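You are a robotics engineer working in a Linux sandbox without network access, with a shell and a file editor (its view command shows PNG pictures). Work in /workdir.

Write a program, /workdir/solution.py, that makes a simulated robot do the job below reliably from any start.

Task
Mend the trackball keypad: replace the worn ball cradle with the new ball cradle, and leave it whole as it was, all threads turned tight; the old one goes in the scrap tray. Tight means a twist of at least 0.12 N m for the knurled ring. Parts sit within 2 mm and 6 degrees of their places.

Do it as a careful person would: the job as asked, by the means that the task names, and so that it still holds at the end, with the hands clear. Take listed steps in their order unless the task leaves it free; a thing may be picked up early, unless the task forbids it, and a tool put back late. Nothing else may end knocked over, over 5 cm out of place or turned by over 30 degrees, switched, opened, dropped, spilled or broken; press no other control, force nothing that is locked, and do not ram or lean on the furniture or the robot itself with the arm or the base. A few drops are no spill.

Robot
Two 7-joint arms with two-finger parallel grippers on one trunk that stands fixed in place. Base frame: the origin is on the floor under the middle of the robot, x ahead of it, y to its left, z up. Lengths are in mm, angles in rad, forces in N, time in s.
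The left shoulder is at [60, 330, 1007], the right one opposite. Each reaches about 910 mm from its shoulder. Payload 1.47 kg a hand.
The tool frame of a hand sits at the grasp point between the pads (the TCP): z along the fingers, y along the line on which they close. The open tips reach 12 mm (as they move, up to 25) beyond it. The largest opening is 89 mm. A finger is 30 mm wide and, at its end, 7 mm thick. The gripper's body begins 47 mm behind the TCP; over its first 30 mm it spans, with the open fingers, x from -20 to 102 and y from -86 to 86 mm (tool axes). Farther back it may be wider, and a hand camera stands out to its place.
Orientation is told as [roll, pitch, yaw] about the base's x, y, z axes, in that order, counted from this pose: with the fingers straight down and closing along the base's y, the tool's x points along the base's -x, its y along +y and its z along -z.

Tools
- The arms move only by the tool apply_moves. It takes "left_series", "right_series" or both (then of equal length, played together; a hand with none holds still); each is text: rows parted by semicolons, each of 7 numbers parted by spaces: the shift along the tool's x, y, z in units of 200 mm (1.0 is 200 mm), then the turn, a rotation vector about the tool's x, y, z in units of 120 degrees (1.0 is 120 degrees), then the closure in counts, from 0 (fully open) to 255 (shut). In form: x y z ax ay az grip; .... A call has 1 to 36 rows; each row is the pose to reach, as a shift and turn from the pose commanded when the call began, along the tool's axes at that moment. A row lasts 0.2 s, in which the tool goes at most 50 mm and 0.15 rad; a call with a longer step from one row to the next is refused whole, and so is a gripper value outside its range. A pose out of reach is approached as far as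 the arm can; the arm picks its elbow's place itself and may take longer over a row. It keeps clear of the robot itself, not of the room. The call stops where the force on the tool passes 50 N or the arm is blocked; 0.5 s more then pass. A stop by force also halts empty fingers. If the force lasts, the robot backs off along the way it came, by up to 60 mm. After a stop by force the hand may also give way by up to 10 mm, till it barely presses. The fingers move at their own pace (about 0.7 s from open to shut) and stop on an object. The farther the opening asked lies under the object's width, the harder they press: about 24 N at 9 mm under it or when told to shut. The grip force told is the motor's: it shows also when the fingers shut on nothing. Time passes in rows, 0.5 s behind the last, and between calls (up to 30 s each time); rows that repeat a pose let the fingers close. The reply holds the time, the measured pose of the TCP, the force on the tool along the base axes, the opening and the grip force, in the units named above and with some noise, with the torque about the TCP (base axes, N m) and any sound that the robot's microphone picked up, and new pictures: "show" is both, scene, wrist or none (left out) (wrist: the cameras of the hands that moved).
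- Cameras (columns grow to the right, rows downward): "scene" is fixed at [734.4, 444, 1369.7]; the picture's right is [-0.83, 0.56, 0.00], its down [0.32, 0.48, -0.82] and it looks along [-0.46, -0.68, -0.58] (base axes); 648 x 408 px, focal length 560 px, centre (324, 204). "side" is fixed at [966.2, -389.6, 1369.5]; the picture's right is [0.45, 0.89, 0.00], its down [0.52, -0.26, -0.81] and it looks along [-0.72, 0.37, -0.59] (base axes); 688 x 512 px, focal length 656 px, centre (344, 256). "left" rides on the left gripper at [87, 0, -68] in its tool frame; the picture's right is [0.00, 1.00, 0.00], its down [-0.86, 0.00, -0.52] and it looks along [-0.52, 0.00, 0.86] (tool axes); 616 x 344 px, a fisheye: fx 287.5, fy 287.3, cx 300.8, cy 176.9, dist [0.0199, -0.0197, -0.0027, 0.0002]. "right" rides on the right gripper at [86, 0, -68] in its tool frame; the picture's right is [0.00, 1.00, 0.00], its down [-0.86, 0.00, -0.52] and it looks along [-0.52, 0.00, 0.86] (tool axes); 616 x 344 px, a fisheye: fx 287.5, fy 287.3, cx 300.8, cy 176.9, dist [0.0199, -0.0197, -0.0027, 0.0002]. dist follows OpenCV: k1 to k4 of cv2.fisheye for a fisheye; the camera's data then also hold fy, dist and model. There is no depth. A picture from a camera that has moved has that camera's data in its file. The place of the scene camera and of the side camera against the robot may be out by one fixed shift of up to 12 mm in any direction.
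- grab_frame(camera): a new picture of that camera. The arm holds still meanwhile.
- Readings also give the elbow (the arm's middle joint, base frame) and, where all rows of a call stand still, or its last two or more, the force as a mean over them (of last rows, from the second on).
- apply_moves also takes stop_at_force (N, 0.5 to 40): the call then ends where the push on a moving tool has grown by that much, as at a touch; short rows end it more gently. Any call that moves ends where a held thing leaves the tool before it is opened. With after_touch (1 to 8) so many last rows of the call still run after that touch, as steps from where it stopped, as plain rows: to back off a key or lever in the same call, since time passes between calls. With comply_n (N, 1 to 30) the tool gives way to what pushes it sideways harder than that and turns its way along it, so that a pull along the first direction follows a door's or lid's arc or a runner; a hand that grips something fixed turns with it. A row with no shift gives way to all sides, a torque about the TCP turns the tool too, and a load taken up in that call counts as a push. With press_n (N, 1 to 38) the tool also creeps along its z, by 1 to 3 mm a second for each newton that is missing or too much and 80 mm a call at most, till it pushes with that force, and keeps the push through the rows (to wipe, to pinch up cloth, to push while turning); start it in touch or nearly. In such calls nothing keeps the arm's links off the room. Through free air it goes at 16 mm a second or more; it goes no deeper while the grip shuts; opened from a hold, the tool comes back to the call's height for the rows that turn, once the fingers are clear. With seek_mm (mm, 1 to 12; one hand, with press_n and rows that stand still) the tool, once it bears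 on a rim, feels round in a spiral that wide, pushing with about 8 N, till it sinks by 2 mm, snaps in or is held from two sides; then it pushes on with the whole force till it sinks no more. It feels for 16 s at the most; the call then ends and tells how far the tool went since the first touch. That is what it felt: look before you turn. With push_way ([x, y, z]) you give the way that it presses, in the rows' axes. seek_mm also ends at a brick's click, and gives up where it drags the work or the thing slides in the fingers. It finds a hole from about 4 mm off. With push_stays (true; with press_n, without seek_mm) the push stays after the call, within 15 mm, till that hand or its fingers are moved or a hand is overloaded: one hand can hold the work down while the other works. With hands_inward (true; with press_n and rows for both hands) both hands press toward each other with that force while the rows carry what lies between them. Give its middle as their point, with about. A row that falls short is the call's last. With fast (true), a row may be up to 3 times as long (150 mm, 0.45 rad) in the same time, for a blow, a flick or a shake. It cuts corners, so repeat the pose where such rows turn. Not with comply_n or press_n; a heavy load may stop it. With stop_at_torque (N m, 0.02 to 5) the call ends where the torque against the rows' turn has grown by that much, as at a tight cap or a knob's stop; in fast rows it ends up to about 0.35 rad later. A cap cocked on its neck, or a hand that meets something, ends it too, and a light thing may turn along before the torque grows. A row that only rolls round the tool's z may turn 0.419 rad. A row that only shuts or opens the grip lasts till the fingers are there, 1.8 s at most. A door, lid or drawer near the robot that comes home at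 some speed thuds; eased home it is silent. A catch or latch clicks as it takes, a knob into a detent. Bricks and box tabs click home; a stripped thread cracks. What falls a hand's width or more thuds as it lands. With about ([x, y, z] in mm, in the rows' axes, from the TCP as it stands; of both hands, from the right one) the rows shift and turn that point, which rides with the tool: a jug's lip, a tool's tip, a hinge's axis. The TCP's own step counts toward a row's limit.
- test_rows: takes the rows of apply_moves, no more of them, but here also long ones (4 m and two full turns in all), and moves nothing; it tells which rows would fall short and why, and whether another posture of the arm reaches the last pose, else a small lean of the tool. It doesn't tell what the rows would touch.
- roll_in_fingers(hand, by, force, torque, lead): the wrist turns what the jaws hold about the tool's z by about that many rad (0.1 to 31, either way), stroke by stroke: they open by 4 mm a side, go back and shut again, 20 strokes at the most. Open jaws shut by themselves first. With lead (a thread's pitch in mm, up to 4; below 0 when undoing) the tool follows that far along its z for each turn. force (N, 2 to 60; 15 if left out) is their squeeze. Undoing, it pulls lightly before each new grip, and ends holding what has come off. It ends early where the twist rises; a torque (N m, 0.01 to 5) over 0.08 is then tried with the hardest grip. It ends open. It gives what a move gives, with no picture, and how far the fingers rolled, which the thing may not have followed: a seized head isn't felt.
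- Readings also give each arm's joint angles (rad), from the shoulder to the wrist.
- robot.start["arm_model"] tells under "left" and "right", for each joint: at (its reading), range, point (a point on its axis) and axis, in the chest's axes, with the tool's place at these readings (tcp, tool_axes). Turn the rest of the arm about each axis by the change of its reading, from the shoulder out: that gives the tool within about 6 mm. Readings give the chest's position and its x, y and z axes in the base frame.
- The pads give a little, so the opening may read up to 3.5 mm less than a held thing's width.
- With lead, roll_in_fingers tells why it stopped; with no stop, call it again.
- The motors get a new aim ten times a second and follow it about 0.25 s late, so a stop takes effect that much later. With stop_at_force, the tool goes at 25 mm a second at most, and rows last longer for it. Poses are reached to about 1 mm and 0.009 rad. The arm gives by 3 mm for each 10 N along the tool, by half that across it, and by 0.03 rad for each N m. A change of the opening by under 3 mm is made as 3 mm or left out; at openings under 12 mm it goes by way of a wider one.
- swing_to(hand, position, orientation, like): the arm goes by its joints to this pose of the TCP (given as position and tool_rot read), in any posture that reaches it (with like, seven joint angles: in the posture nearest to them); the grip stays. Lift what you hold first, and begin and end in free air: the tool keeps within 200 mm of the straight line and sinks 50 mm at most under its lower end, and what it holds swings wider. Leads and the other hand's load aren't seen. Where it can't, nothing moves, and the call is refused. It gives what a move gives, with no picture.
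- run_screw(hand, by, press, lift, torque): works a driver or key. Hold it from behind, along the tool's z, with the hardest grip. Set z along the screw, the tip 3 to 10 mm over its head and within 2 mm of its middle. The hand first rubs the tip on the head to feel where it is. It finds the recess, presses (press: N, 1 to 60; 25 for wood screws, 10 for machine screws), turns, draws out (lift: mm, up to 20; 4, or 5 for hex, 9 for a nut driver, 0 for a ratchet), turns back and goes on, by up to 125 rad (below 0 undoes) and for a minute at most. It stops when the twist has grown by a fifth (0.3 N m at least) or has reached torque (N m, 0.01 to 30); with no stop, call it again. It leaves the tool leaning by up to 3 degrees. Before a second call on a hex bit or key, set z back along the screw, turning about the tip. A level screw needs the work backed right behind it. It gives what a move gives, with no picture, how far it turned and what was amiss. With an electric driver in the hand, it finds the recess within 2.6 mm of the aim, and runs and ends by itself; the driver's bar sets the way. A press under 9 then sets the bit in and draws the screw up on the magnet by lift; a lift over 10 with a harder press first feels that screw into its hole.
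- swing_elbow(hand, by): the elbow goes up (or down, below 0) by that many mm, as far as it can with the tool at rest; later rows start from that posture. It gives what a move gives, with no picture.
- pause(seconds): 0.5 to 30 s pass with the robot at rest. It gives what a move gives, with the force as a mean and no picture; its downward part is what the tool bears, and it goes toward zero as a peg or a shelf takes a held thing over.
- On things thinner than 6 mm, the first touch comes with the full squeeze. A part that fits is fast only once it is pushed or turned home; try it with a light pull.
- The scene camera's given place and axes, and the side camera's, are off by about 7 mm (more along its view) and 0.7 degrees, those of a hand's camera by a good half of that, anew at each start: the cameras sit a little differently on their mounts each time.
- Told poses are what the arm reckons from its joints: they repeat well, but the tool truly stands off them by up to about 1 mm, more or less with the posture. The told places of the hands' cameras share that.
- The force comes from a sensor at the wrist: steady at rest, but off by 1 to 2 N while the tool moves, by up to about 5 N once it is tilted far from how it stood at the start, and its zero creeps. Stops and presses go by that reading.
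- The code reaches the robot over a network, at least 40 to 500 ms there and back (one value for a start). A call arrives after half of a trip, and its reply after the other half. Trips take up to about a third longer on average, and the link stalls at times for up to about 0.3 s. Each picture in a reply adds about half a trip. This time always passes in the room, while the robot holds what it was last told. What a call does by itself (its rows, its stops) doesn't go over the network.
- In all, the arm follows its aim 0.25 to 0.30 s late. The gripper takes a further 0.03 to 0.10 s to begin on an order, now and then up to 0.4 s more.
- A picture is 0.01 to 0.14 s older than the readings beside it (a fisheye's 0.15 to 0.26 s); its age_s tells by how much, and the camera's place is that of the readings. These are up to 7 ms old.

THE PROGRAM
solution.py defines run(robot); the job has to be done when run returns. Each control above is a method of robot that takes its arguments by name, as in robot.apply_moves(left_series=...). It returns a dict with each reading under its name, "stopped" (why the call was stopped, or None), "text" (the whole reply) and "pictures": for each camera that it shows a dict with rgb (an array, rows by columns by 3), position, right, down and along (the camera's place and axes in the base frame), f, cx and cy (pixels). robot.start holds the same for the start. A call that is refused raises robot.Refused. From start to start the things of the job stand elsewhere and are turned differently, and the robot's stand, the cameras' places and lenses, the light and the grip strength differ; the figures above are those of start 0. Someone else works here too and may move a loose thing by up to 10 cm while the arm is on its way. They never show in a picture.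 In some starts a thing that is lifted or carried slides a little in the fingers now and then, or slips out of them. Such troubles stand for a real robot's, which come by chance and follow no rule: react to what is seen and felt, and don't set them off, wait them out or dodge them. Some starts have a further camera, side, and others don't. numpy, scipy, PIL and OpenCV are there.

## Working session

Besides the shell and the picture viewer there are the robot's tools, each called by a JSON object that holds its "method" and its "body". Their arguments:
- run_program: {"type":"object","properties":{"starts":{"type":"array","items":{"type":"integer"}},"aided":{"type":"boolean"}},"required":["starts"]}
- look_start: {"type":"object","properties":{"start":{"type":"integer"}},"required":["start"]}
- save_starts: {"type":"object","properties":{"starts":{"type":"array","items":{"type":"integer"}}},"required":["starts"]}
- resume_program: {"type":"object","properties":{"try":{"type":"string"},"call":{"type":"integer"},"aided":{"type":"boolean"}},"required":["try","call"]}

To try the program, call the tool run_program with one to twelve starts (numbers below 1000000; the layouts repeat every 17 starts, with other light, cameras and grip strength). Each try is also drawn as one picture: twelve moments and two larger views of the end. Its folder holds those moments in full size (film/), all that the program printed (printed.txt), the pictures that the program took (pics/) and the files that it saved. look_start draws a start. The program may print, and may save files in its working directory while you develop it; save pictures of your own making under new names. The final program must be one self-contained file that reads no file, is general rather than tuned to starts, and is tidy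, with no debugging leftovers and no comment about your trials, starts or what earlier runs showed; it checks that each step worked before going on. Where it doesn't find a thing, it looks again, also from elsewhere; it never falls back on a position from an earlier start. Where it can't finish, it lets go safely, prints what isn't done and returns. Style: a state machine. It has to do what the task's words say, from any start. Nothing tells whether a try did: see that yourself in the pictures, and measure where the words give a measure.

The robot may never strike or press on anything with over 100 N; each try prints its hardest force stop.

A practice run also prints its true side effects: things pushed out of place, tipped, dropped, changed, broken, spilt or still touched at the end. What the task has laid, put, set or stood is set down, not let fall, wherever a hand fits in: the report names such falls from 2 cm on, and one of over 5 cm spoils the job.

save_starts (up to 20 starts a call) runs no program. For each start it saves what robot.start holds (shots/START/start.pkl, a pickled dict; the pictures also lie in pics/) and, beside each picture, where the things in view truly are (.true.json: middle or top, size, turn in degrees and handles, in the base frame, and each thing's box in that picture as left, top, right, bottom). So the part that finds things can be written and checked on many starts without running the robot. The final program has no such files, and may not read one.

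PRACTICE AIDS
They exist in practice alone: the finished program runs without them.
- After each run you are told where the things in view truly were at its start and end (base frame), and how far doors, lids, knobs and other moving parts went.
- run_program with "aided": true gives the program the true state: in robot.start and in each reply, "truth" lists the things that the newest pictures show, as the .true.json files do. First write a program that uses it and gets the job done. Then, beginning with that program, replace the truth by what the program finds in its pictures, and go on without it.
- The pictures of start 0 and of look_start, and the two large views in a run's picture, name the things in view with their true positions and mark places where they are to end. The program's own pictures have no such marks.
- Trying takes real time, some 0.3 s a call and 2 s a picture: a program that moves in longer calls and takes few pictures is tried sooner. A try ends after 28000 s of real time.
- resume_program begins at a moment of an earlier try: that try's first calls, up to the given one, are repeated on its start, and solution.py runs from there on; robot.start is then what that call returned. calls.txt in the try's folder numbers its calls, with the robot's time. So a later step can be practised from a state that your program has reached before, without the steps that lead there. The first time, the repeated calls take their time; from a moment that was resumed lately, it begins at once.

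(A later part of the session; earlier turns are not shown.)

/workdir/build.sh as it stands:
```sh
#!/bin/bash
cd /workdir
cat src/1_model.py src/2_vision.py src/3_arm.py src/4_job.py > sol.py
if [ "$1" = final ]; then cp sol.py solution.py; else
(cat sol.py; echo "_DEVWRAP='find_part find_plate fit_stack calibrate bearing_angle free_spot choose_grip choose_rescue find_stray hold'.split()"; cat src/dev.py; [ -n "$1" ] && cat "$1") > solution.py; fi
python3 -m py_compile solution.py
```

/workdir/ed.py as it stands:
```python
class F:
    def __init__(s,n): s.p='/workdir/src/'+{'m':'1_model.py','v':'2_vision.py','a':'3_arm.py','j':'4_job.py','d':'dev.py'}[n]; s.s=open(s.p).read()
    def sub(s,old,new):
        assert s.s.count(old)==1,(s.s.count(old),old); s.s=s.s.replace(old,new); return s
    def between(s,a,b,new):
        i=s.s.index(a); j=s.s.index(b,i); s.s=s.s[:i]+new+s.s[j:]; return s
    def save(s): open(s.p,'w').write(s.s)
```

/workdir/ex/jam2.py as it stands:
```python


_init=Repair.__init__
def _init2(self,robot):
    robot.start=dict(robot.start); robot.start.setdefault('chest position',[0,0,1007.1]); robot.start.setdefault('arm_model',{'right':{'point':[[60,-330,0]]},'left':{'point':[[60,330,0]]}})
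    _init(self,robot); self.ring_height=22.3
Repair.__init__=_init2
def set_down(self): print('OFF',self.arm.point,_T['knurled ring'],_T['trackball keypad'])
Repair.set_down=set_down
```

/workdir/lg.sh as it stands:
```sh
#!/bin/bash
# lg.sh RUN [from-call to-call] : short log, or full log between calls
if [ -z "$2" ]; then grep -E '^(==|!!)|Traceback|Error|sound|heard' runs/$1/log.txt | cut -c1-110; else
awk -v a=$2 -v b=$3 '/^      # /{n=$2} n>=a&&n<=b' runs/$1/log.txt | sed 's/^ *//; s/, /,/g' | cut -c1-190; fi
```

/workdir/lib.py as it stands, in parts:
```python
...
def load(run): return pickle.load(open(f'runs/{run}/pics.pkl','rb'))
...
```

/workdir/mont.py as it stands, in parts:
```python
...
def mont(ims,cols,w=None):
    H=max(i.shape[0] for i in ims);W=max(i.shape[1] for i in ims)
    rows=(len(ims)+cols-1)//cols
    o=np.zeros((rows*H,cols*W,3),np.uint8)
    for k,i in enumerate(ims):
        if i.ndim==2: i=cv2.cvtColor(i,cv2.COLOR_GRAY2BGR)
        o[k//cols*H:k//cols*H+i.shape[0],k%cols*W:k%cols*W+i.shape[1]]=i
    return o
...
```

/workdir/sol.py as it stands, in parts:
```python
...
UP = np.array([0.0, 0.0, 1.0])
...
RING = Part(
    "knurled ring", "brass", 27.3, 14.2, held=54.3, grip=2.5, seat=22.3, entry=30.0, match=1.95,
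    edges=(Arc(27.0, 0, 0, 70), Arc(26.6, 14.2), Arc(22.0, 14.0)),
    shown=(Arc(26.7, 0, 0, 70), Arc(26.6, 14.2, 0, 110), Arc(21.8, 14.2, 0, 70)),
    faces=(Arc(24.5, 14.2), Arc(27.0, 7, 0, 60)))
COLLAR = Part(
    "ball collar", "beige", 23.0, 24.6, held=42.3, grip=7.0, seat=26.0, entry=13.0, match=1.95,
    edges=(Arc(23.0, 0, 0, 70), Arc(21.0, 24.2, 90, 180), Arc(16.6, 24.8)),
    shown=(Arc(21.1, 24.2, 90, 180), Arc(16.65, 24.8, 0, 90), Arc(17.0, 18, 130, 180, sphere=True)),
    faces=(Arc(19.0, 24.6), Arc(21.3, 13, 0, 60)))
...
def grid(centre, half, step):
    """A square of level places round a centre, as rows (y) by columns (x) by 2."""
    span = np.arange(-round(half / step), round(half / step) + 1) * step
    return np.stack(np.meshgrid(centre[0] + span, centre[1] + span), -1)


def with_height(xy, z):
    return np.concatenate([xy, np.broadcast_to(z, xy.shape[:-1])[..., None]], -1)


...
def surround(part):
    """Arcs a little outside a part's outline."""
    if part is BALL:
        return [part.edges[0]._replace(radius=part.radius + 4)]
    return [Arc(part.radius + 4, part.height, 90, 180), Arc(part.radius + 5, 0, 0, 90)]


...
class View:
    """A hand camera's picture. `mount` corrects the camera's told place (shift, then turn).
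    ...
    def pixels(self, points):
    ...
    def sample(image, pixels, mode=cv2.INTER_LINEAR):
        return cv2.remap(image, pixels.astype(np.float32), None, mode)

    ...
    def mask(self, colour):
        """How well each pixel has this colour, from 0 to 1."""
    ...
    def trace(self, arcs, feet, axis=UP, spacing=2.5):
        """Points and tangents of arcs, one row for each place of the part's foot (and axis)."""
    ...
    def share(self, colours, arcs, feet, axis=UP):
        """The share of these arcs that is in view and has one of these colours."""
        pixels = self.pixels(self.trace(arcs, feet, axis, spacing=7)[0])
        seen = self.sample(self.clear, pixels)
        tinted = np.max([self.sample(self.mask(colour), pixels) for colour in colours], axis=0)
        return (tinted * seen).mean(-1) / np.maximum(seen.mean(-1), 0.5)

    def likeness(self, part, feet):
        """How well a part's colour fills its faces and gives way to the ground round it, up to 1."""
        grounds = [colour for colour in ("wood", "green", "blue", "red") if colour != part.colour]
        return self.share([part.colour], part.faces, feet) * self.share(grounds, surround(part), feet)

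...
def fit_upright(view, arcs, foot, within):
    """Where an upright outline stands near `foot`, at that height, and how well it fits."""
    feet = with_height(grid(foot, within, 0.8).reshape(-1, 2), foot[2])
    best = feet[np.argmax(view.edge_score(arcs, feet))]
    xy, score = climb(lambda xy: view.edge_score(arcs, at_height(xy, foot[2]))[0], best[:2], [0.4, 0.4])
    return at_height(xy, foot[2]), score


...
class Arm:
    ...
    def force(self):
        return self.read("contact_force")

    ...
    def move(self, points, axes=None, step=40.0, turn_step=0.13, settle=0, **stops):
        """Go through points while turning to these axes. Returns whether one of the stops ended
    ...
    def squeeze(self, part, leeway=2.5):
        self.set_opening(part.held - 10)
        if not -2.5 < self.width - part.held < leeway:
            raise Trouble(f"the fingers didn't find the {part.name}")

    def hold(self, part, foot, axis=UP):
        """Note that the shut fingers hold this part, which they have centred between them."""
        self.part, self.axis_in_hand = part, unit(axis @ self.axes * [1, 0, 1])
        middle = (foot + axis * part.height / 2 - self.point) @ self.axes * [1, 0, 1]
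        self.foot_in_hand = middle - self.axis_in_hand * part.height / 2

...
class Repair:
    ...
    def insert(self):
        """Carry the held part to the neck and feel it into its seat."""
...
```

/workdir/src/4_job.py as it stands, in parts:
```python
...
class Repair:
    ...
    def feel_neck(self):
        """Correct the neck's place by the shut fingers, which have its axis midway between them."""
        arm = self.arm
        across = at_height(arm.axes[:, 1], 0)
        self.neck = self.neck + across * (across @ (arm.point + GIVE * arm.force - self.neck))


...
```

```bash
cd /workdir && ./lg.sh 038_start201; ./lg.sh 038_start201 36 73 | sed 's/J \[[^]]*\]//' | grep -v -E 'TRUE (scrap|parts|ball|track)|pic' | cut -c1-170
```

```text
== survey  right call 0 t 292.4
== unscrew knurled ring right call 16 t 321.1
!! TROUBLE the ring doesn't come loose call 58
== recover knurled ring right call 58 t 380.0
== unscrew knurled ring right call 59 t 381.6
# 36 r [658.5,67.1,992.5] [0.0,-0.209,0.333] F [-1.1,-0.5,-0.2] Tz -0.01 w 66.5   
# 39 r [662.4,-50.4,993.9] [0.002,-0.002,0.185] F [-0.3,0.9,0.4] Tz -0.01 w 66.5   
# 42 r [690.9,7.8,923.9] [0.0,-0.102,0.243] F [-0.6,0.1,-0.4] Tz 0.0 w 66.5   
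calibrate .. .. [693.1,8.8,800.16] -> ([1.66,-2.74,-1.45,0.0,0.0,0.0] [682.98,6.58,800.16] 0.15)
# 45 r [613.0,6.0,1030.9] [-0.002,0.003,0.299] F [-0.2,0.0,-0.8] Tz 0.01 w 66.5   
# 48 r [682.2,7.1,901.4] [-0.002,-0.052,0.246] F [-0.5,0.4,-0.3] Tz 0.0 w 66.5   
find_plate keypad [705.1,68.8,4.71] 120 800.16 -> [698.6,70.3,4.71]
fit_stack (worn ball cradle tracking ball ball collar knurled ring) [686.6,10.3,800.16] -> ([683.48,6.58,800.16] 21.50 2.00)
# 51 r [681.9,5.6,898.7] [0.0,-0.103,0.246] F [-0.5,0.1,0.0] Tz 0.0 w 66.5   
# 52 r [681.2,5.2,848.6] [0.0,-0.103,0.246] F [-0.7,0.0,-0.1] Tz 0.0 w 66.5   
# 53 r [681.7,8.2,848.3] [0.002,-0.105,-0.658] F [-0.7,0.5,-0.3] Tz -0.01 w 66.5   
# 54 r [681.7,8.0,848.2] [0.0,-0.107,-0.656] F [-0.9,0.2,0.2] Tz 0.01 w 54.8   
neck [683.47,6.56,800.16]
# 55 r [681.7,8.0,848.2] [0.0,-0.107,-0.656] F [-0.1,0.9,-0.1] Tz 0.01 w 54.8   
TRUE knurled ring [685.0,6.0,829.0] 103.0 0
# 56 r [682.3,7.4,848.1] [0.0,-0.107,-0.576] F [-0.5,-0.4,-0.1] Tz 0.02 w 54.8  stopped in row 4: the torque grew by the amount asked; the commanded po
neck [683.46,6.54,800.16]
hold knurled ring [683.46,6.54,822.46] -> None
# 57 r [682.3,7.6,848.3] [0.0,-0.107,-0.576] F [-0.7,0.3,-0.1] Tz 0.01 w 54.8  stopped in row 5: F 
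# 58 r [682.3,7.5,848.1] [0.0,-0.107,-0.576] F [-0.7,0.2,0.0] Tz 0.01 w 64.5   
!! TROUBLE the ring doesn't come loose call 58
== recover knurled ring right call 58 t 380.0
# 59 r [681.9,6.6,898.3] [0.0,-0.106,-0.578] F [-0.7,0.2,-0.2] Tz 0.0 w 64.5   
== unscrew knurled ring right call 59 t 381.6
# 60 r [613.9,5.7,1031.3] [0.0,-0.002,0.295] F [-0.3,0.6,-0.6] Tz 0.0 w 64.5   
# 63 r [682.6,6.4,898.4] [0.0,-0.052,0.243] F [-0.9,-0.1,-0.8] Tz 0.0 w 64.5   
find_plate keypad [695.48,66.58,4.71] 120 800.16 -> [698.48,70.08,4.75]
fit_stack (worn ball cradle tracking ball ball collar knurled ring) [688.58,9.7,800.16] -> ([684.81,6.45,800.16] 21.00 1.98)
# 66 r [683.2,5.5,897.5] [-0.005,-0.105,0.243] F [-0.8,-0.2,-0.2] Tz 0.01 w 67.2   
# 67 r [682.7,5.4,848.0] [-0.004,-0.106,0.243] F [-0.7,0.2,-0.5] Tz 0.0 w 67.2   
# 68 r [683.1,7.8,848.1] [0.004,-0.103,-0.656] F [-0.7,0.2,-0.2] Tz 0.01 w 67.2   
# 69 r [683.1,7.4,847.7] [0.002,-0.103,-0.654] F [-0.8,0.2,-0.4] Tz 0.01 w 54.8   
neck [684.63,6.22,800.16]
TRUE knurled ring [685.0,6.0,830.0] 103.0 0
# 70 r [683.1,7.4,848.4] [0.002,-0.103,-0.654] F [-0.8,0.3,-0.3] Tz 0.01 w 54.8   
TRUE knurled ring [685.0,6.0,831.0] 126.0 0
# 71 r [682.4,6.8,849.5] [-0.002,-0.105,-0.253] F [-1.0,-0.2,-0.2] Tz 0.0 w 54.8   
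neck [684.6,6.11,800.16]
hold knurled ring [684.6,6.11,822.46] -> None
TRUE knurled ring [685.0,6.0,834.0] 126.0 0
# 72 r [682.5,6.8,852.9] [-0.002,-0.105,-0.255] F [-0.7,0.2,-1.1] Tz 0.0 w 54.8   
TRUE knurled ring [685.0,6.0,862.0] 126.0 0
# 73 r [682.3,7.1,881.0] [-0.002,-0.105,-0.255] F [-0.8,0.2,-1.1] Tz 0.0 w 54.8   
```

```bash
cd /workdir && cut -c1-200 runs/036_start201/printed.txt; cut -c1-200 runs/037_start201/printed.txt;  ./lg.sh 039_start201 50 73 | sed 's/J \[[^]]*\]//' | grep -v -E 'TRUE (scrap|parts|ball|track)|pic' | cut -c1-170
```

```text
start [683.1   7.7 825.7] yaw -0.65 F [-0.8  0.2 -0.2] T [-0.01 -0.11  0.01] w 66.5 ([684.0, 6.0, 829.0], 100.0, 0) ([695.0, 66.0, 814.0], -89.0, 0) 
squeezed [683.4   6.4 825.7] yaw -0.66 F [-1.7 -1.   0.4] T [-0.07 -0.06  0.  ] w 54.8 ([684.0, 6.0, 829.0], 100.0, 0) ([695.0, 66.0, 814.0], -89.0, 0) 
pull [683.4   6.4 825.7] yaw -0.66 F [-1.6 -1.2  0.3] T [-0.07 -0.06 -0.01] w 54.8 ([684.0, 6.0, 829.0], 100.0, 0) ([695.0, 66.0, 814.0], -89.0, 0) 
pull [683.3   6.5 825.7] yaw -0.66 F [-2.5 -1.6 -1.3] T [-0.03 -0.11  0.  ] w 54.8 ([684.0, 6.0, 829.0], 100.0, 0) ([695.0, 66.0, 814.0], -89.0, 0) 
pull [683.3   6.5 825.7] yaw -0.66 F [-2.4 -1.6 -1.4] T [-0.05 -0.07 -0.01] w 54.8 ([684.0, 6.0, 829.0], 100.0, 0) ([695.0, 66.0, 814.0], -89.0, 0) 
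pull [683.8   6.7 827.7] yaw -0.66 F [-0.8  0.2 -0.8] T [-0.02 -0.1   0.  ] w 54.8 ([684.0, 6.0, 831.0], 100.0, 0) ([695.0, 66.0, 814.0], -89.0, 0) 
pull [683.8   6.7 827.5] yaw -0.66 F [-0.8  0.2 -0.8] T [-0.02 -0.1   0.  ] w 54.8 ([684.0, 6.0, 831.0], 100.0, 0) ([695.0, 66.0, 814.0], -89.0, 0) 
pull [683.8   6.7 828.2] yaw -0.66 F [-0.8  0.2 -0.7] T [-0.02 -0.11  0.01] w 54.8 ([684.0, 6.0, 832.0], 100.0, 0) ([695.0, 66.0, 814.0], -89.0, 0) 
pull [684.1   6.8 828.2] yaw -0.66 F [-0.8  0.1 -0.9] T [-0.01 -0.1   0.01] w 54.8 ([684.0, 6.0, 832.0], 100.0, 0) ([695.0, 66.0, 814.0], -89.0, 0) 
open [684.1   6.9 829.4] yaw -0.66 F [-0.7  0.1 -0.3] T [ 0.   -0.09  0.01] w 65.2 ([684.0, 6.0, 829.0], 100.0, 0) ([695.0, 66.0, 814.0], -89.0, 0) 
start [683.1   7.7 825.7] yaw -0.65 F [-0.8  0.2 -0.2] T [-0.01 -0.11  0.01] w 66.5 ([684.0, 6.0, 829.0], 100.0, 0) ([695.0, 66.0, 814.0], -89.0, 0) 
squeezed [683.4   6.4 825.7] yaw -0.66 F [-1.7 -1.   0.4] T [-0.07 -0.06  0.  ] w 54.8 ([684.0, 6.0, 829.0], 100.0, 0) ([695.0, 66.0, 814.0], -89.0, 0) 
pull [683.3   6.4 825.7] yaw -0.66 F [-2.7 -1.5 -1.2] T [-0.05 -0.1  -0.01] w 54.8 ([684.0, 6.0, 829.0], 100.0, 0) ([695.0, 66.0, 814.0], -89.0, 0) 
undo [683.7   6.4 825.7] yaw -0.64 F [-0.2 -1.1 -3. ] T [-0.01 -0.15 -0.01] w 54.8 ([684.0, 6.0, 829.0], 101.0, 0) ([695.0, 66.0, 814.0], -89.0, 0) 
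undo [684.2   6.7 827.2] yaw -0.61 F [-2.4 -0.7  0.2] T [-0.08 -0.04  0.  ] w 54.8 ([685.0, 6.0, 830.0], 102.0, 0) ([695.0, 66.0, 814.0], -89.0, 0) 
undo [684.1   6.9 826.1] yaw -0.59 F [-0.9  0.3 -0.9] T [-0.04 -0.12  0.01] w 54.8 ([684.0, 6.0, 830.0], 104.0, 0) ([695.0, 66.0, 814.0], -89.0, 0) 
undo [684.    7.  826.5] yaw -0.58 F [-0.8  0.1 -0.8] T [ 0.   -0.11  0.01] w 54.8 ([684.0, 6.0, 830.0], 105.0, 0) ([695.0, 66.0, 814.0], -89.0, 0) 
undo [683.9   7.  826. ] yaw -0.56 F [-0.7  0.1 -0.8] T [ 0.   -0.09  0.01] w 54.8 ([684.0, 6.0, 830.0], 106.0, 0) ([695.0, 66.0, 814.0], -89.0, 0) 
undo [684.    6.9 826.6] yaw -0.54 F [-0.9  0.  -0.7] T [-0.02 -0.1   0.  ] w 54.8 ([684.0, 6.0, 830.0], 107.0, 0) ([695.0, 66.0, 814.0], -89.0, 0) 
open [683.9   7.  826.4] yaw -0.54 F [-0.8  0.3  0. ] T [-0.03 -0.11  0.  ] w 65.2 ([684.0, 6.0, 829.0], 107.0, 0) ([695.0, 66.0, 814.0], -89.0, 0) 
# 50 l [682.8,6.3,899.7] [0.0,-0.054,-0.232] F [-0.5,0.2,0.1] Tz -0.01 w 65.5   
find_plate keypad [698.2,68.4,4.71] 120 800.00 -> [700.2,66.9,4.71]
fit_stack (worn ball cradle tracking ball ball collar knurled ring) [688.2,6.9,800.0] -> ([683.89,5.55,800.0] 22.00 1.91)
# 53 l [683.0,6.1,898.6] [0.0,-0.056,-0.232] F [-0.6,0.5,-0.2] Tz -0.01 w 65.5   
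# 54 l [682.4,6.0,846.7] [-0.001,-0.054,-0.232] F [-0.8,0.4,0.0] Tz -0.01 w 65.5   
# 55 l [682.4,5.9,847.2] [0.0,-0.056,-0.232] F [-0.7,0.2,-0.1] Tz 0.0 w 65.5   
# 56 l [682.5,6.1,847.1] [0.0,-0.054,-0.224] F [-0.6,0.9,-0.1] Tz 0.02 w 54.8   
neck [683.97,5.88,800.0]
# 57 l [682.5,6.1,847.1] [0.0,-0.054,-0.224] F [0.5,-0.2,-2.9] Tz 0.02 w 54.8   
TRUE knurled ring [685.0,7.0,831.0] 119.0 0
# 58 l [683.4,6.2,849.1] [0.0,-0.052,0.176] F [-0.3,0.5,-1.0] Tz -0.01 w 54.8   
neck [683.88,6.37,800.0]
hold knurled ring [683.88,6.37,822.3] -> None
TRUE knurled ring [684.0,6.0,834.0] 119.0 0
# 59 l [682.7,5.6,851.9] [0.0,-0.052,0.174] F [-0.2,0.3,-0.9] Tz 0.0 w 54.8   
TRUE knurled ring [684.0,6.0,863.0] 119.0 0
# 60 l [682.9,5.5,880.8] [-0.002,-0.052,0.174] F [-0.3,0.3,-0.9] Tz -0.01 w 54.8   
```

```bash
cd /workdir && python3 - <<'E'
from ed import F
F('j').sub('''            if caught:
                self.arm.move(self.arm.aim + 1.0 * UP, settle=1)
''','''            if caught:
                self.tension_ring(unloaded)
''').sub('''        arm.squeeze(RING)
        self.feel_neck()
        return unloaded
''','''        arm.squeeze(RING)
        self.feel_neck()
        arm.hold(RING, self.neck + RING.seat * UP)
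        return unloaded
''').sub('''    def pull_ring(self, unloaded):
        """Pull lightly at the gripped ring. Returns whether it came along; if not, it's let go."""
        arm = self.arm
        arm.hold(RING, self.neck + RING.seat * UP)
''','''    def tension_ring(self, unloaded):
        """Rise in small steps till the gripped ring is under a light pull."""
        for _ in range(5):
            if unloaded - self.arm.force[2] < 2.0:
                self.arm.move(self.arm.aim + 0.5 * UP)

    def pull_ring(self, unloaded):
        """Pull lightly at the gripped ring. Returns whether it came along; if not, it's let go."""
        arm = self.arm
''').save()
E
sed -n 310,322p src/4_job.py; ./build.sh ex/jam2.py
```

```text
        for part, goal in self.steps_left():
            print(f"Not done: the {part.name} to {getattr(goal, 'name', goal)}.")
        print("Not done: the last look at the scrap tray." if self.tight else "Not done: tightening the ring.")
        if self.arm.part:
            self.arm.move(at_height(self.arm.aim, self.bench), step=2, stop_at_force=2)
        self.arm.release()
        self.park(self.arm)
        return None

    # What is known of the bench

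    def steps_left(self):
        """The carries that are still to do, as (part, goal)."""
```

{"method": "resume_program", "body": {"try": "033_start201", "call": 176, "aided": true}}

```text
start 201: the program ran to its end; ended at 391 s after 59 calls; force stops 0; side effects: track ring is still touched; picture: runs/040_start201/film.png
truly, at the start (base frame, mm): trackball keypad middle [696.0, 68.0, 814.0], turned -88.0 degrees; ball cradle middle [599.0, -18.0, 808.0], turned -90.0 degrees; tracking ball middle [686.0, 8.0, 844.0], turned -88.0 degrees; ball collar middle [686.0, 8.0, 838.0], turned -88.0 degrees; knurled ring middle [686.0, 8.0, 825.0], turned -88.0 degrees; scrap tray inside top [585.0, 205.0, 804.0], turned -90.0 degrees; scrap tray middle [585.0, 205.0, 809.0], turned -90.0 degrees; electric screwdriver middle [645.0, 307.0, 808.0], turned -10.0 degrees; water jug middle [650.0, 490.0, 884.0], turned 90.0 degrees; dummy spring middle [585.0, -345.0, 814.0], turned -90.0 degrees; parts dish middle [680.0, -145.0, 809.0], turned -90.0 degrees
truly, at the end (base frame, mm): trackball keypad middle [695.0, 65.0, 814.0], turned -89.0 degrees; ball cradle middle [599.0, -18.0, 808.0], turned -90.0 degrees; tracking ball middle [685.0, 5.0, 844.0], turned -89.0 degrees; ball collar middle [685.0, 5.0, 838.0], turned -87.0 degrees; knurled ring middle [684.0, 6.0, 862.0], turned 122.0 degrees; scrap tray inside top [585.0, 205.0, 804.0], turned -90.0 degrees; parts dish middle [680.0, -145.0, 809.0], turned -90.0 degrees; switch opener middle [860.0, 10.0, 866.0], turned -90.0 degrees; switch opener lever middle [851.0, 10.0, 1016.0], turned to 60.0 degrees (shut 60.0, open 0.0); scrap tray middle [585.0, 205.0, 809.0],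 turned -90.0 degrees; keyboard switch middle [820.0, -209.0, 812.0], turned -84.0 degrees; rechargeable battery middle [870.0, 184.0, 811.0], turned -90.0 degrees; rechargeable battery middle [872.0, 220.0, 811.0], turned -91.0 degrees; battery tray middle [870.0, 220.0, 810.0], turned -90.0 degrees; keyboard switch middle [821.0, -245.0, 812.0], turned -89.0 degrees; electric screwdriver middle [645.0, 307.0, 808.0], turned -10.0 degrees
truly, parts that move: switch opener lever turns from 60 (shut) to 0 (open) degrees: 60 at the start, 60 to 60 on the way, 60 at the end
OFF [683.2877455    5.80119862 858.62189568] ([684.0, 6.0, 862.0], 122.0, 0) ([695.0, 65.0, 814.0], -89.0, 0)
```

```bash
cd /workdir && ./lg.sh 040_start201 50 73 | sed 's/J \[[^]]*\]//' | grep -v -E 'TRUE (scrap|parts|ball|track)|pic' | cut -c1-170; cat runs/033_start207/printed.txt; ls runs/033_start207 runs/033_start207/pics | head -80; ./build.sh
```

```text
# 51 r [681.0,5.0,898.6] [-0.005,-0.105,0.248] F [-0.5,0.0,-0.2] Tz 0.0 w 66.5   
# 52 r [680.8,6.1,847.4] [-0.003,-0.103,0.248] F [-0.6,0.0,-0.1] Tz 0.01 w 66.5   
# 53 r [680.8,7.7,848.1] [0.001,-0.101,-0.654] F [-0.7,0.5,-0.1] Tz 0.0 w 66.5   
# 54 r [680.9,7.8,848.3] [0.002,-0.103,-0.653] F [-0.3,1.0,0.2] Tz 0.01 w 54.8   
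neck [683.03,6.34,800.06]
hold knurled ring [683.03,6.34,822.36] -> None
# 55 r [680.9,7.8,848.3] [0.002,-0.103,-0.653] F [-1.2,0.4,0.2] Tz 0.01 w 54.8   
# 56 r [681.1,7.7,848.3] [0.002,-0.101,-0.651] F [-1.8,1.3,-2.4] Tz 0.03 w 54.8   
TRUE knurled ring [684.0,6.0,831.0] 122.0 0
# 57 r [681.2,6.8,850.4] [0.002,-0.105,-0.255] F [-0.9,0.3,-0.9] Tz 0.01 w 54.8   
neck [683.04,6.38,800.06]
TRUE knurled ring [684.0,6.0,834.0] 122.0 0
# 58 r [681.1,6.8,852.8] [0.0,-0.105,-0.256] F [-0.8,0.3,-1.1] Tz 0.0 w 54.8   
TRUE knurled ring [684.0,6.0,862.0] 122.0 0
# 59 r [681.0,6.4,881.5] [0.0,-0.103,-0.256] F [-0.9,0.2,-1.2] Tz 0.0 w 54.8   
fetch: the ball collar isn't where it was seen
fetch: the ball collar isn't where it was seen
The ring is tight at 0.21 N m.
The keypad is mended, and the worn cradle is in the scrap tray.
runs/033_start207:
calls.txt
film
film.png
pics
printed.txt
solution.py

runs/033_start207/pics:
000_left.json
000_left.png
000_right.json
000_right.png
000_scene.json
000_scene.png
000_side.json
000_side.png
009_right.json
009_right.png
012_right.json
012_right.png
016_right.json
016_right.png
019_right.json
019_right.png
023_right.json
023_right.png
026_right.json
026_right.png
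035_right.json
035_right.png
039_right.json
039_right.png
042_right.json
042_right.png
046_right.json
046_right.png
049_right.json
049_right.png
053_right.json
053_right.png
056_right.json
056_right.png
060_right.json
060_right.png
063_right.json
063_right.png
067_right.json
067_right.png
141_right.json
141_right.png
149_right.json
149_right.png
153_right.json
153_right.png
157_right.json
157_right.png
166_right.json
166_right.png
174_right.json
174_right.png
178_right.json
178_right.png
187_right.json
187_right.png
195_right.json
195_right.png
199_right.json
199_right.png
208_right.json
208_right.png
217_right.json
217_right.png
222_right.json
222_right.png
227_right.json
227_right.png
231_right.json
231_right.png
240_right.json
```

{"method": "run_program", "body": {"starts": [207]}}

```text
start 207: the program ran to its end; ended at 553 s after 351 calls; force stops 0; side effects: none; picture: runs/041_start207/film.png
truly, at the start (base frame, mm): trackball keypad middle [643.0, -25.0, 814.0], turned -91.0 degrees; ball cradle middle [683.0, -288.0, 808.0], turned 39.0 degrees; tracking ball middle [630.0, -85.0, 844.0], turned -91.0 degrees; ball collar middle [630.0, -85.0, 838.0], turned -91.0 degrees; knurled ring middle [630.0, -85.0, 825.0], turned -91.0 degrees; scrap tray inside top [585.0, 155.0, 804.0], turned -90.0 degrees; scrap tray middle [585.0, 155.0, 809.0], turned -90.0 degrees; electric screwdriver middle [645.0, 257.0, 808.0], turned -10.0 degrees; dummy spring middle [585.0, -395.0, 814.0], turned -90.0 degrees; parts dish middle [680.0, -195.0, 809.0], turned -90.0 degrees
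truly, at the end (base frame, mm): trackball keypad middle [643.0, -25.0, 814.0], turned -92.0 degrees; ball cradle middle [629.0, -84.0, 830.0], turned 29.0 degrees; tracking ball middle [629.0, -84.0, 844.0], turned -91.0 degrees; ball collar middle [629.0, -84.0, 838.0], turned -92.0 degrees; knurled ring middle [629.0, -84.0, 825.0], turned 110.0 degrees; worn ball cradle middle [586.0, 156.0, 812.0], turned -102.0 degrees; scrap tray inside top [585.0, 155.0, 804.0], turned -90.0 degrees; giant switch housing middle [585.0, -475.0, 812.0], turned -87.0 degrees; dummy spring middle [585.0, -395.0, 814.0], turned -90.0 degrees; water jug middle [650.0, 440.0, 884.0], turned 90.0 degrees
truly, parts that move: switch opener lever turns from 60 (shut) to 0 (open) degrees: 60 at the start, 60 to 60 on the way, 60 at the end
The ring is tight at 0.21 N m.
The keypad is mended, and the worn cradle is in the scrap tray.
```

```bash
cd /workdir && ls runs/033_start207/pics/*right.png | sed 's/.*pics.//; s/_right.png//' | tr '\n' ' '; cat mont.py; python3 - <<'E'
import json,glob
for f in sorted(glob.glob('runs/033_start207/pics/*_right.json'))+sorted(glob.glob('runs/033_start207/pics/*_left.json')):
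    j=json.load(open(f)); print(f[-14:-5],[round(x) for x in j['position']],end='; ')
E
```

```text
000 009 012 016 019 023 026 035 039 042 046 049 053 056 060 063 067 141 149 153 157 166 174 178 187 195 199 208 217 222 227 231 240 289 293 297 302 310 318 321 325 329 332 335 339 343 346 350 353 356 360 363 367 371 374 377 381 384 387 391 395 398 402 405 408 412 415 419 423 426 430 433 436 445 452 455 459 462 471 479 482 541 544 import sys,cv2,numpy as np
def mont(ims,cols,w=None):
    H=max(i.shape[0] for i in ims);W=max(i.shape[1] for i in ims)
    rows=(len(ims)+cols-1)//cols
    o=np.zeros((rows*H,cols*W,3),np.uint8)
    for k,i in enumerate(ims):
        if i.ndim==2: i=cv2.cvtColor(i,cv2.COLOR_GRAY2BGR)
        o[k//cols*H:k//cols*H+i.shape[0],k%cols*W:k%cols*W+i.shape[1]]=i
    return o
if __name__=='__main__':
    out=sys.argv[1];cols=int(sys.argv[2]);sc=float(sys.argv[3])
    ims=[]
    for f in sys.argv[4:]:
        i=cv2.resize(cv2.imread(f),None,fx=sc,fy=sc,interpolation=cv2.INTER_AREA if sc<1 else cv2.INTER_CUBIC)
        cv2.putText(i,f[-34:],(3,12),0,.4,(0,255,255),1);ims.append(i)
    cv2.imwrite(out,mont(ims,cols))
000_right [269, -162, 1157]; 009_right [300, -90, 1102]; 012_right [311, 44, 1102]; 016_right [293, -212, 1101]; 019_right [477, -52, 1102]; 023_right [477, -52, 1102]; 026_right [475, -103, 1101]; 035_right [545, -99, 968]; 039_right [545, -98, 968]; 042_right [554, -43, 967]; 046_right [594, -5, 968]; 049_right [562, -6, 1061]; 053_right [516, -47, 1062]; 056_right [513, -151, 1061]; 060_right [545, -97, 993]; 063_right [473, -103, 1102]; 067_right [542, -99, 968]; 141_right [493, -179, 935]; 149_right [493, -179, 942]; 153_right [476, -101, 1101]; 157_right [545, -97, 968]; 166_right [509, -260, 942]; 174_right [510, -259, 942]; 178_right [544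, -99, 968]; 187_right [595, -196, 950]; 195_right [596, -190, 951]; 199_right [543, -98, 968]; 208_right [491, 155, 934]; 217_right [505, 112, 937]; 222_right [594, -275, 941]; 227_right [547, -56, 968]; 231_right [596, -272, 942]; 240_right [546, -55, 943]; 289_right [546, -55, 968]; 293_right [596, -190, 951]; 297_right [543, -97, 967]; 302_right [596, -190, 952]; 310_right [543, -97, 952]; 318_right [543, -98, 968]; 321_right [509, -260, 942]; 325_right [467, -234, 942]; 329_right [397, -236, 1102]; 332_right [400, -112, 1102]; 335_right [466, -233, 941]; 339_right [396, -237, 1102]; 343_right [399, -114, 1102]; 346_right [467, -233, 942]; 350_right [397, -236, 1101]; 353_right [400, -113, 1101]; 356_right [467, -234, 942]; 360_right [396, -237, 1101]; 363_right [399, -113, 1101]; 367_right [466, -234, 941]; 371_right [397, -237, 1102]; 374_right [399, -113, 1101]; 377_right [466, -234, 941]; 381_right [397, -236, 1102]; 384_right [400, -112, 1102]; 387_right [466, -234, 942]; 391_right [397, -236, 1101]; 395_right [399, -113, 1102]; 398_right [467, -234, 942]; 402_right [396, -237, 1102]; 405_right [400, -112, 1101]; 408_right [467, -234, 942]; 412_right [543, -99, 968]; 415_right [467, -233, 942]; 419_right [398, -237, 1102]; 423_right [400, -115, 1101]; 426_right [466, -235, 942]; 430_right [396, -236, 1101]; 433_right [399, -113, 1102]; 436_right [466, -234, 942]; 445_right [542, -98, 966]; 452_right [543, -98, 968]; 455_right [493, -179, 942]; 459_right [543, -98, 968]; 462_right [493, -178, 942]; 471_right [544, -98, 961]; 479_right [545, -97, 968]; 482_right [544, -97, 968]; 541_right [544, -98, 968]; 544_right [503, 112, 938]; /000_left [294, 92, 1139]; 
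```

```bash
cd /workdir && P=runs/033_start207/pics; python3 mont.py /tmp/m.png 2 1 $P/174_right.png $P/321_right.png $P/325_right.png $P/329_right.png $P/332_right.png $P/436_right.png
```

```text
(no output)
```

View /tmp/m.png

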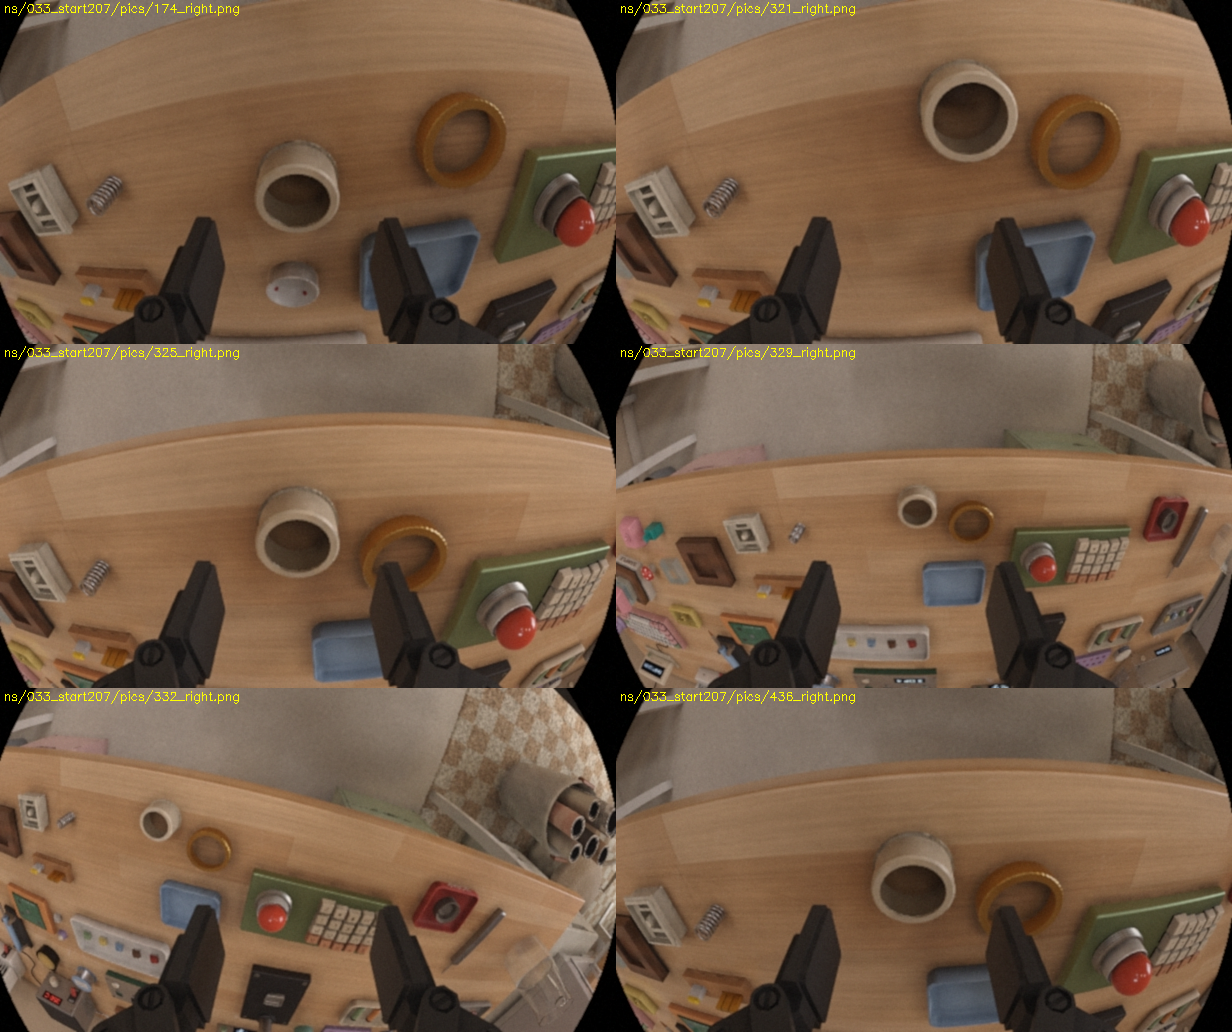

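```bash
cd /workdir && cat lib.py | head -50; cat runs/033_start207/pics/325_right.json; cat > /tmp/t207.py <<'E'
import sys; sys.path.insert(0,'/workdir')
from sol import *
import json
from mont import mont
def load(n):
    p=f'/workdir/runs/033_start207/pics/{n}_right'
    j=json.load(open(p+'.json')); j['rgb']=cv2.imread(p+'.png')[...,::-1]
    return View(j,np.zeros(6))
ims=[]
for n in ('174','321','325','329','332','335','436'):
    v=load(n)
    c=np.array([595,-245,800.]) if n=='174' else np.array([555,-215,800.])
    feet=with_height(grid(c,40,2).reshape(-1,2),800.)
    l=v.likeness(COLLAR,feet); f=feet[np.argmax(l)]
    foot,sh=fit_upright(v,COLLAR.edges,f,5)
    print(n,l.max().round(2),foot.round(1),round(sh,2),'face',v.share(['beige'],COLLAR.faces,foot).round(2),[v.share(['beige'],[a],foot).round(2) for a in COLLAR.faces],'ground',v.share(['wood','green','blue','red'],surround(COLLAR),foot).round(2))
    px=v.pixels(v.trace(COLLAR.faces[:1],foot)[0]); print('   hsv top',[np.percentile(v.sample(ch,px),[10,50,90]).round(2) for ch in v.hsv])
    px=v.pixels(v.trace(surround(COLLAR),foot)[0]); print('   hsv ground',[np.percentile(v.sample(ch,px),[10,50,90]).round(2) for ch in v.hsv])
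    if n in('174','325','329'): ims+=[np.uint8(np.clip(v.balanced,0,1)*255)[...,::-1],np.uint8(np.dstack([v.mask('beige'),v.mask('wood'),v.mask('beige')])*255)]
cv2.imwrite('/tmp/m.png',mont(ims,2))
E
python3 /tmp/t207.py
```

```text
from sol import *
import pickle
from mont import mont
def load(run): return pickle.load(open(f'runs/{run}/pics.pkl','rb'))
def mk(p,mount=None):
    v=View(p,p['mount'] if mount is None else mount)
    for s in p.get('screens',()): v.hide(s)
    if 'clear' in p: v.clear=np.float32(np.unpackbits(p['clear'])[:v.clear.size].reshape(v.clear.shape))
    return v
def crop(v,centre,half=60,sc=4,draw=(),label=''):
    u,w=v.pixels(np.array(centre,float)).round().astype(int)
    im=np.ascontiguousarray(np.uint8(np.clip(v.balanced*1.15,0,1)*255)[:,:,::-1])
    im=cv2.resize(cv2.getRectSubPix(im,(2*half+1,2*half+1),(float(u),float(w))),None,fx=sc,fy=sc,interpolation=cv2.INTER_CUBIC)
    for pts in draw:
        for q in v.pixels(pts).reshape(-1,2):
            cv2.circle(im,tuple(np.int32(((q-[u,w]+half+.5)*sc-.5)*16)),14,(0,255,0),-1,cv2.LINE_AA,4)
    cv2.putText(im,str(label),(3,12),0,.45,(0,255,255),1);return im
def save(ims,cols): cv2.imwrite('v/a.png',mont(ims,cols))
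np.set_printoptions(precision=2,suppress=True,linewidth=170)
{"position": [466.7, -234.1, 941.8], "right": [0.0699, 0.9975, -0.0009], "down": [0.8514, -0.0592, 0.5213], "along": [0.5199, -0.0372, -0.8534], "f": 287.5, "cx": 300.8, "cy": 176.9, "fy": 287.3, "dist": [0.0199, -0.0197, -0.0027, 0.0002], "model": "fisheye", "age_s": 0.225}174 0.85 [ 594.8 -273.2  800. ] 1.91 face [0.89] [array([1.], dtype=float32), array([0.62], dtype=float32)] ground [0.95]
   hsv top [array([33.9 , 35.18, 36.68]), array([0.19, 0.21, 0.23]), array([0.58, 0.62, 0.64])]
   hsv ground [array([28.07, 29.11, 30.31]), array([0.4 , 0.43, 0.48]), array([0.5 , 0.53, 0.57])]
321 0.76 [ 553.5 -241.6  800. ] 2.01 face [0.83] [array([1.], dtype=float32), array([0.42], dtype=float32)] ground [0.91]
   hsv top [array([36.78, 38.78, 40.89]), array([0.15, 0.17, 0.19]), array([0.64, 0.67, 0.71])]
   hsv ground [array([26.94, 29.65, 33.77]), array([0.34, 0.45, 0.49]), array([0.45, 0.52, 0.65])]
325 0.55 [ 553.5 -242.2  800. ] 1.95 face [0.8] [array([0.92], dtype=float32), array([0.5], dtype=float32)] ground [0.66]
   hsv top [array([37.49, 38.87, 40.37]), array([0.24, 0.26, 0.28]), array([0.62, 0.64, 0.66])]
   hsv ground [array([28.72, 30.35, 33.95]), array([0.4 , 0.48, 0.52]), array([0.49, 0.55, 0.63])]
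329 0.43 [ 553.3 -243.3  800. ] 1.99 face [0.63] [array([0.7], dtype=float32), array([0.45], dtype=float32)] ground [0.66]
   hsv top [array([33.06, 34.01, 35.6 ]), array([0.24, 0.27, 0.31]), array([0.66, 0.68, 0.71])]
   hsv ground [array([27.78, 29.15, 31.8 ]), array([0.4 , 0.48, 0.54]), array([0.51, 0.6 , 0.66])]
332 0.87 [ 553.7 -243.8  800. ] 2.02 face [0.9] [array([0.93], dtype=float32), array([0.83], dtype=float32)] ground [0.92]
   hsv top [array([31.35, 32.88, 33.92]), array([0.21, 0.23, 0.28]), array([0.72, 0.74, 0.77])]
   hsv ground [array([27.62, 29.47, 31.12]), array([0.38, 0.46, 0.48]), array([0.6 , 0.66, 0.69])]
335 0.55 [ 553.3 -242.   800. ] 1.96 face [0.76] [array([0.85], dtype=float32), array([0.52], dtype=float32)] ground [0.69]
   hsv top [array([36.  , 37.24, 38.18]), array([0.24, 0.26, 0.28]), array([0.62, 0.64, 0.65])]
   hsv ground [array([27.98, 29.47, 32.84]), array([0.4 , 0.48, 0.52]), array([0.49, 0.55, 0.62])]
436 0.59 [ 553.4 -242.2  800. ] 1.96 face [0.84] [array([0.96], dtype=float32), array([0.53], dtype=float32)] ground [0.69]
   hsv top [array([37.34, 38.85, 40.18]), array([0.24, 0.25, 0.27]), array([0.61, 0.64, 0.65])]
   hsv ground [array([28.55, 30.41, 34.07]), array([0.39, 0.48, 0.52]), array([0.48, 0.55, 0.64])]
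```

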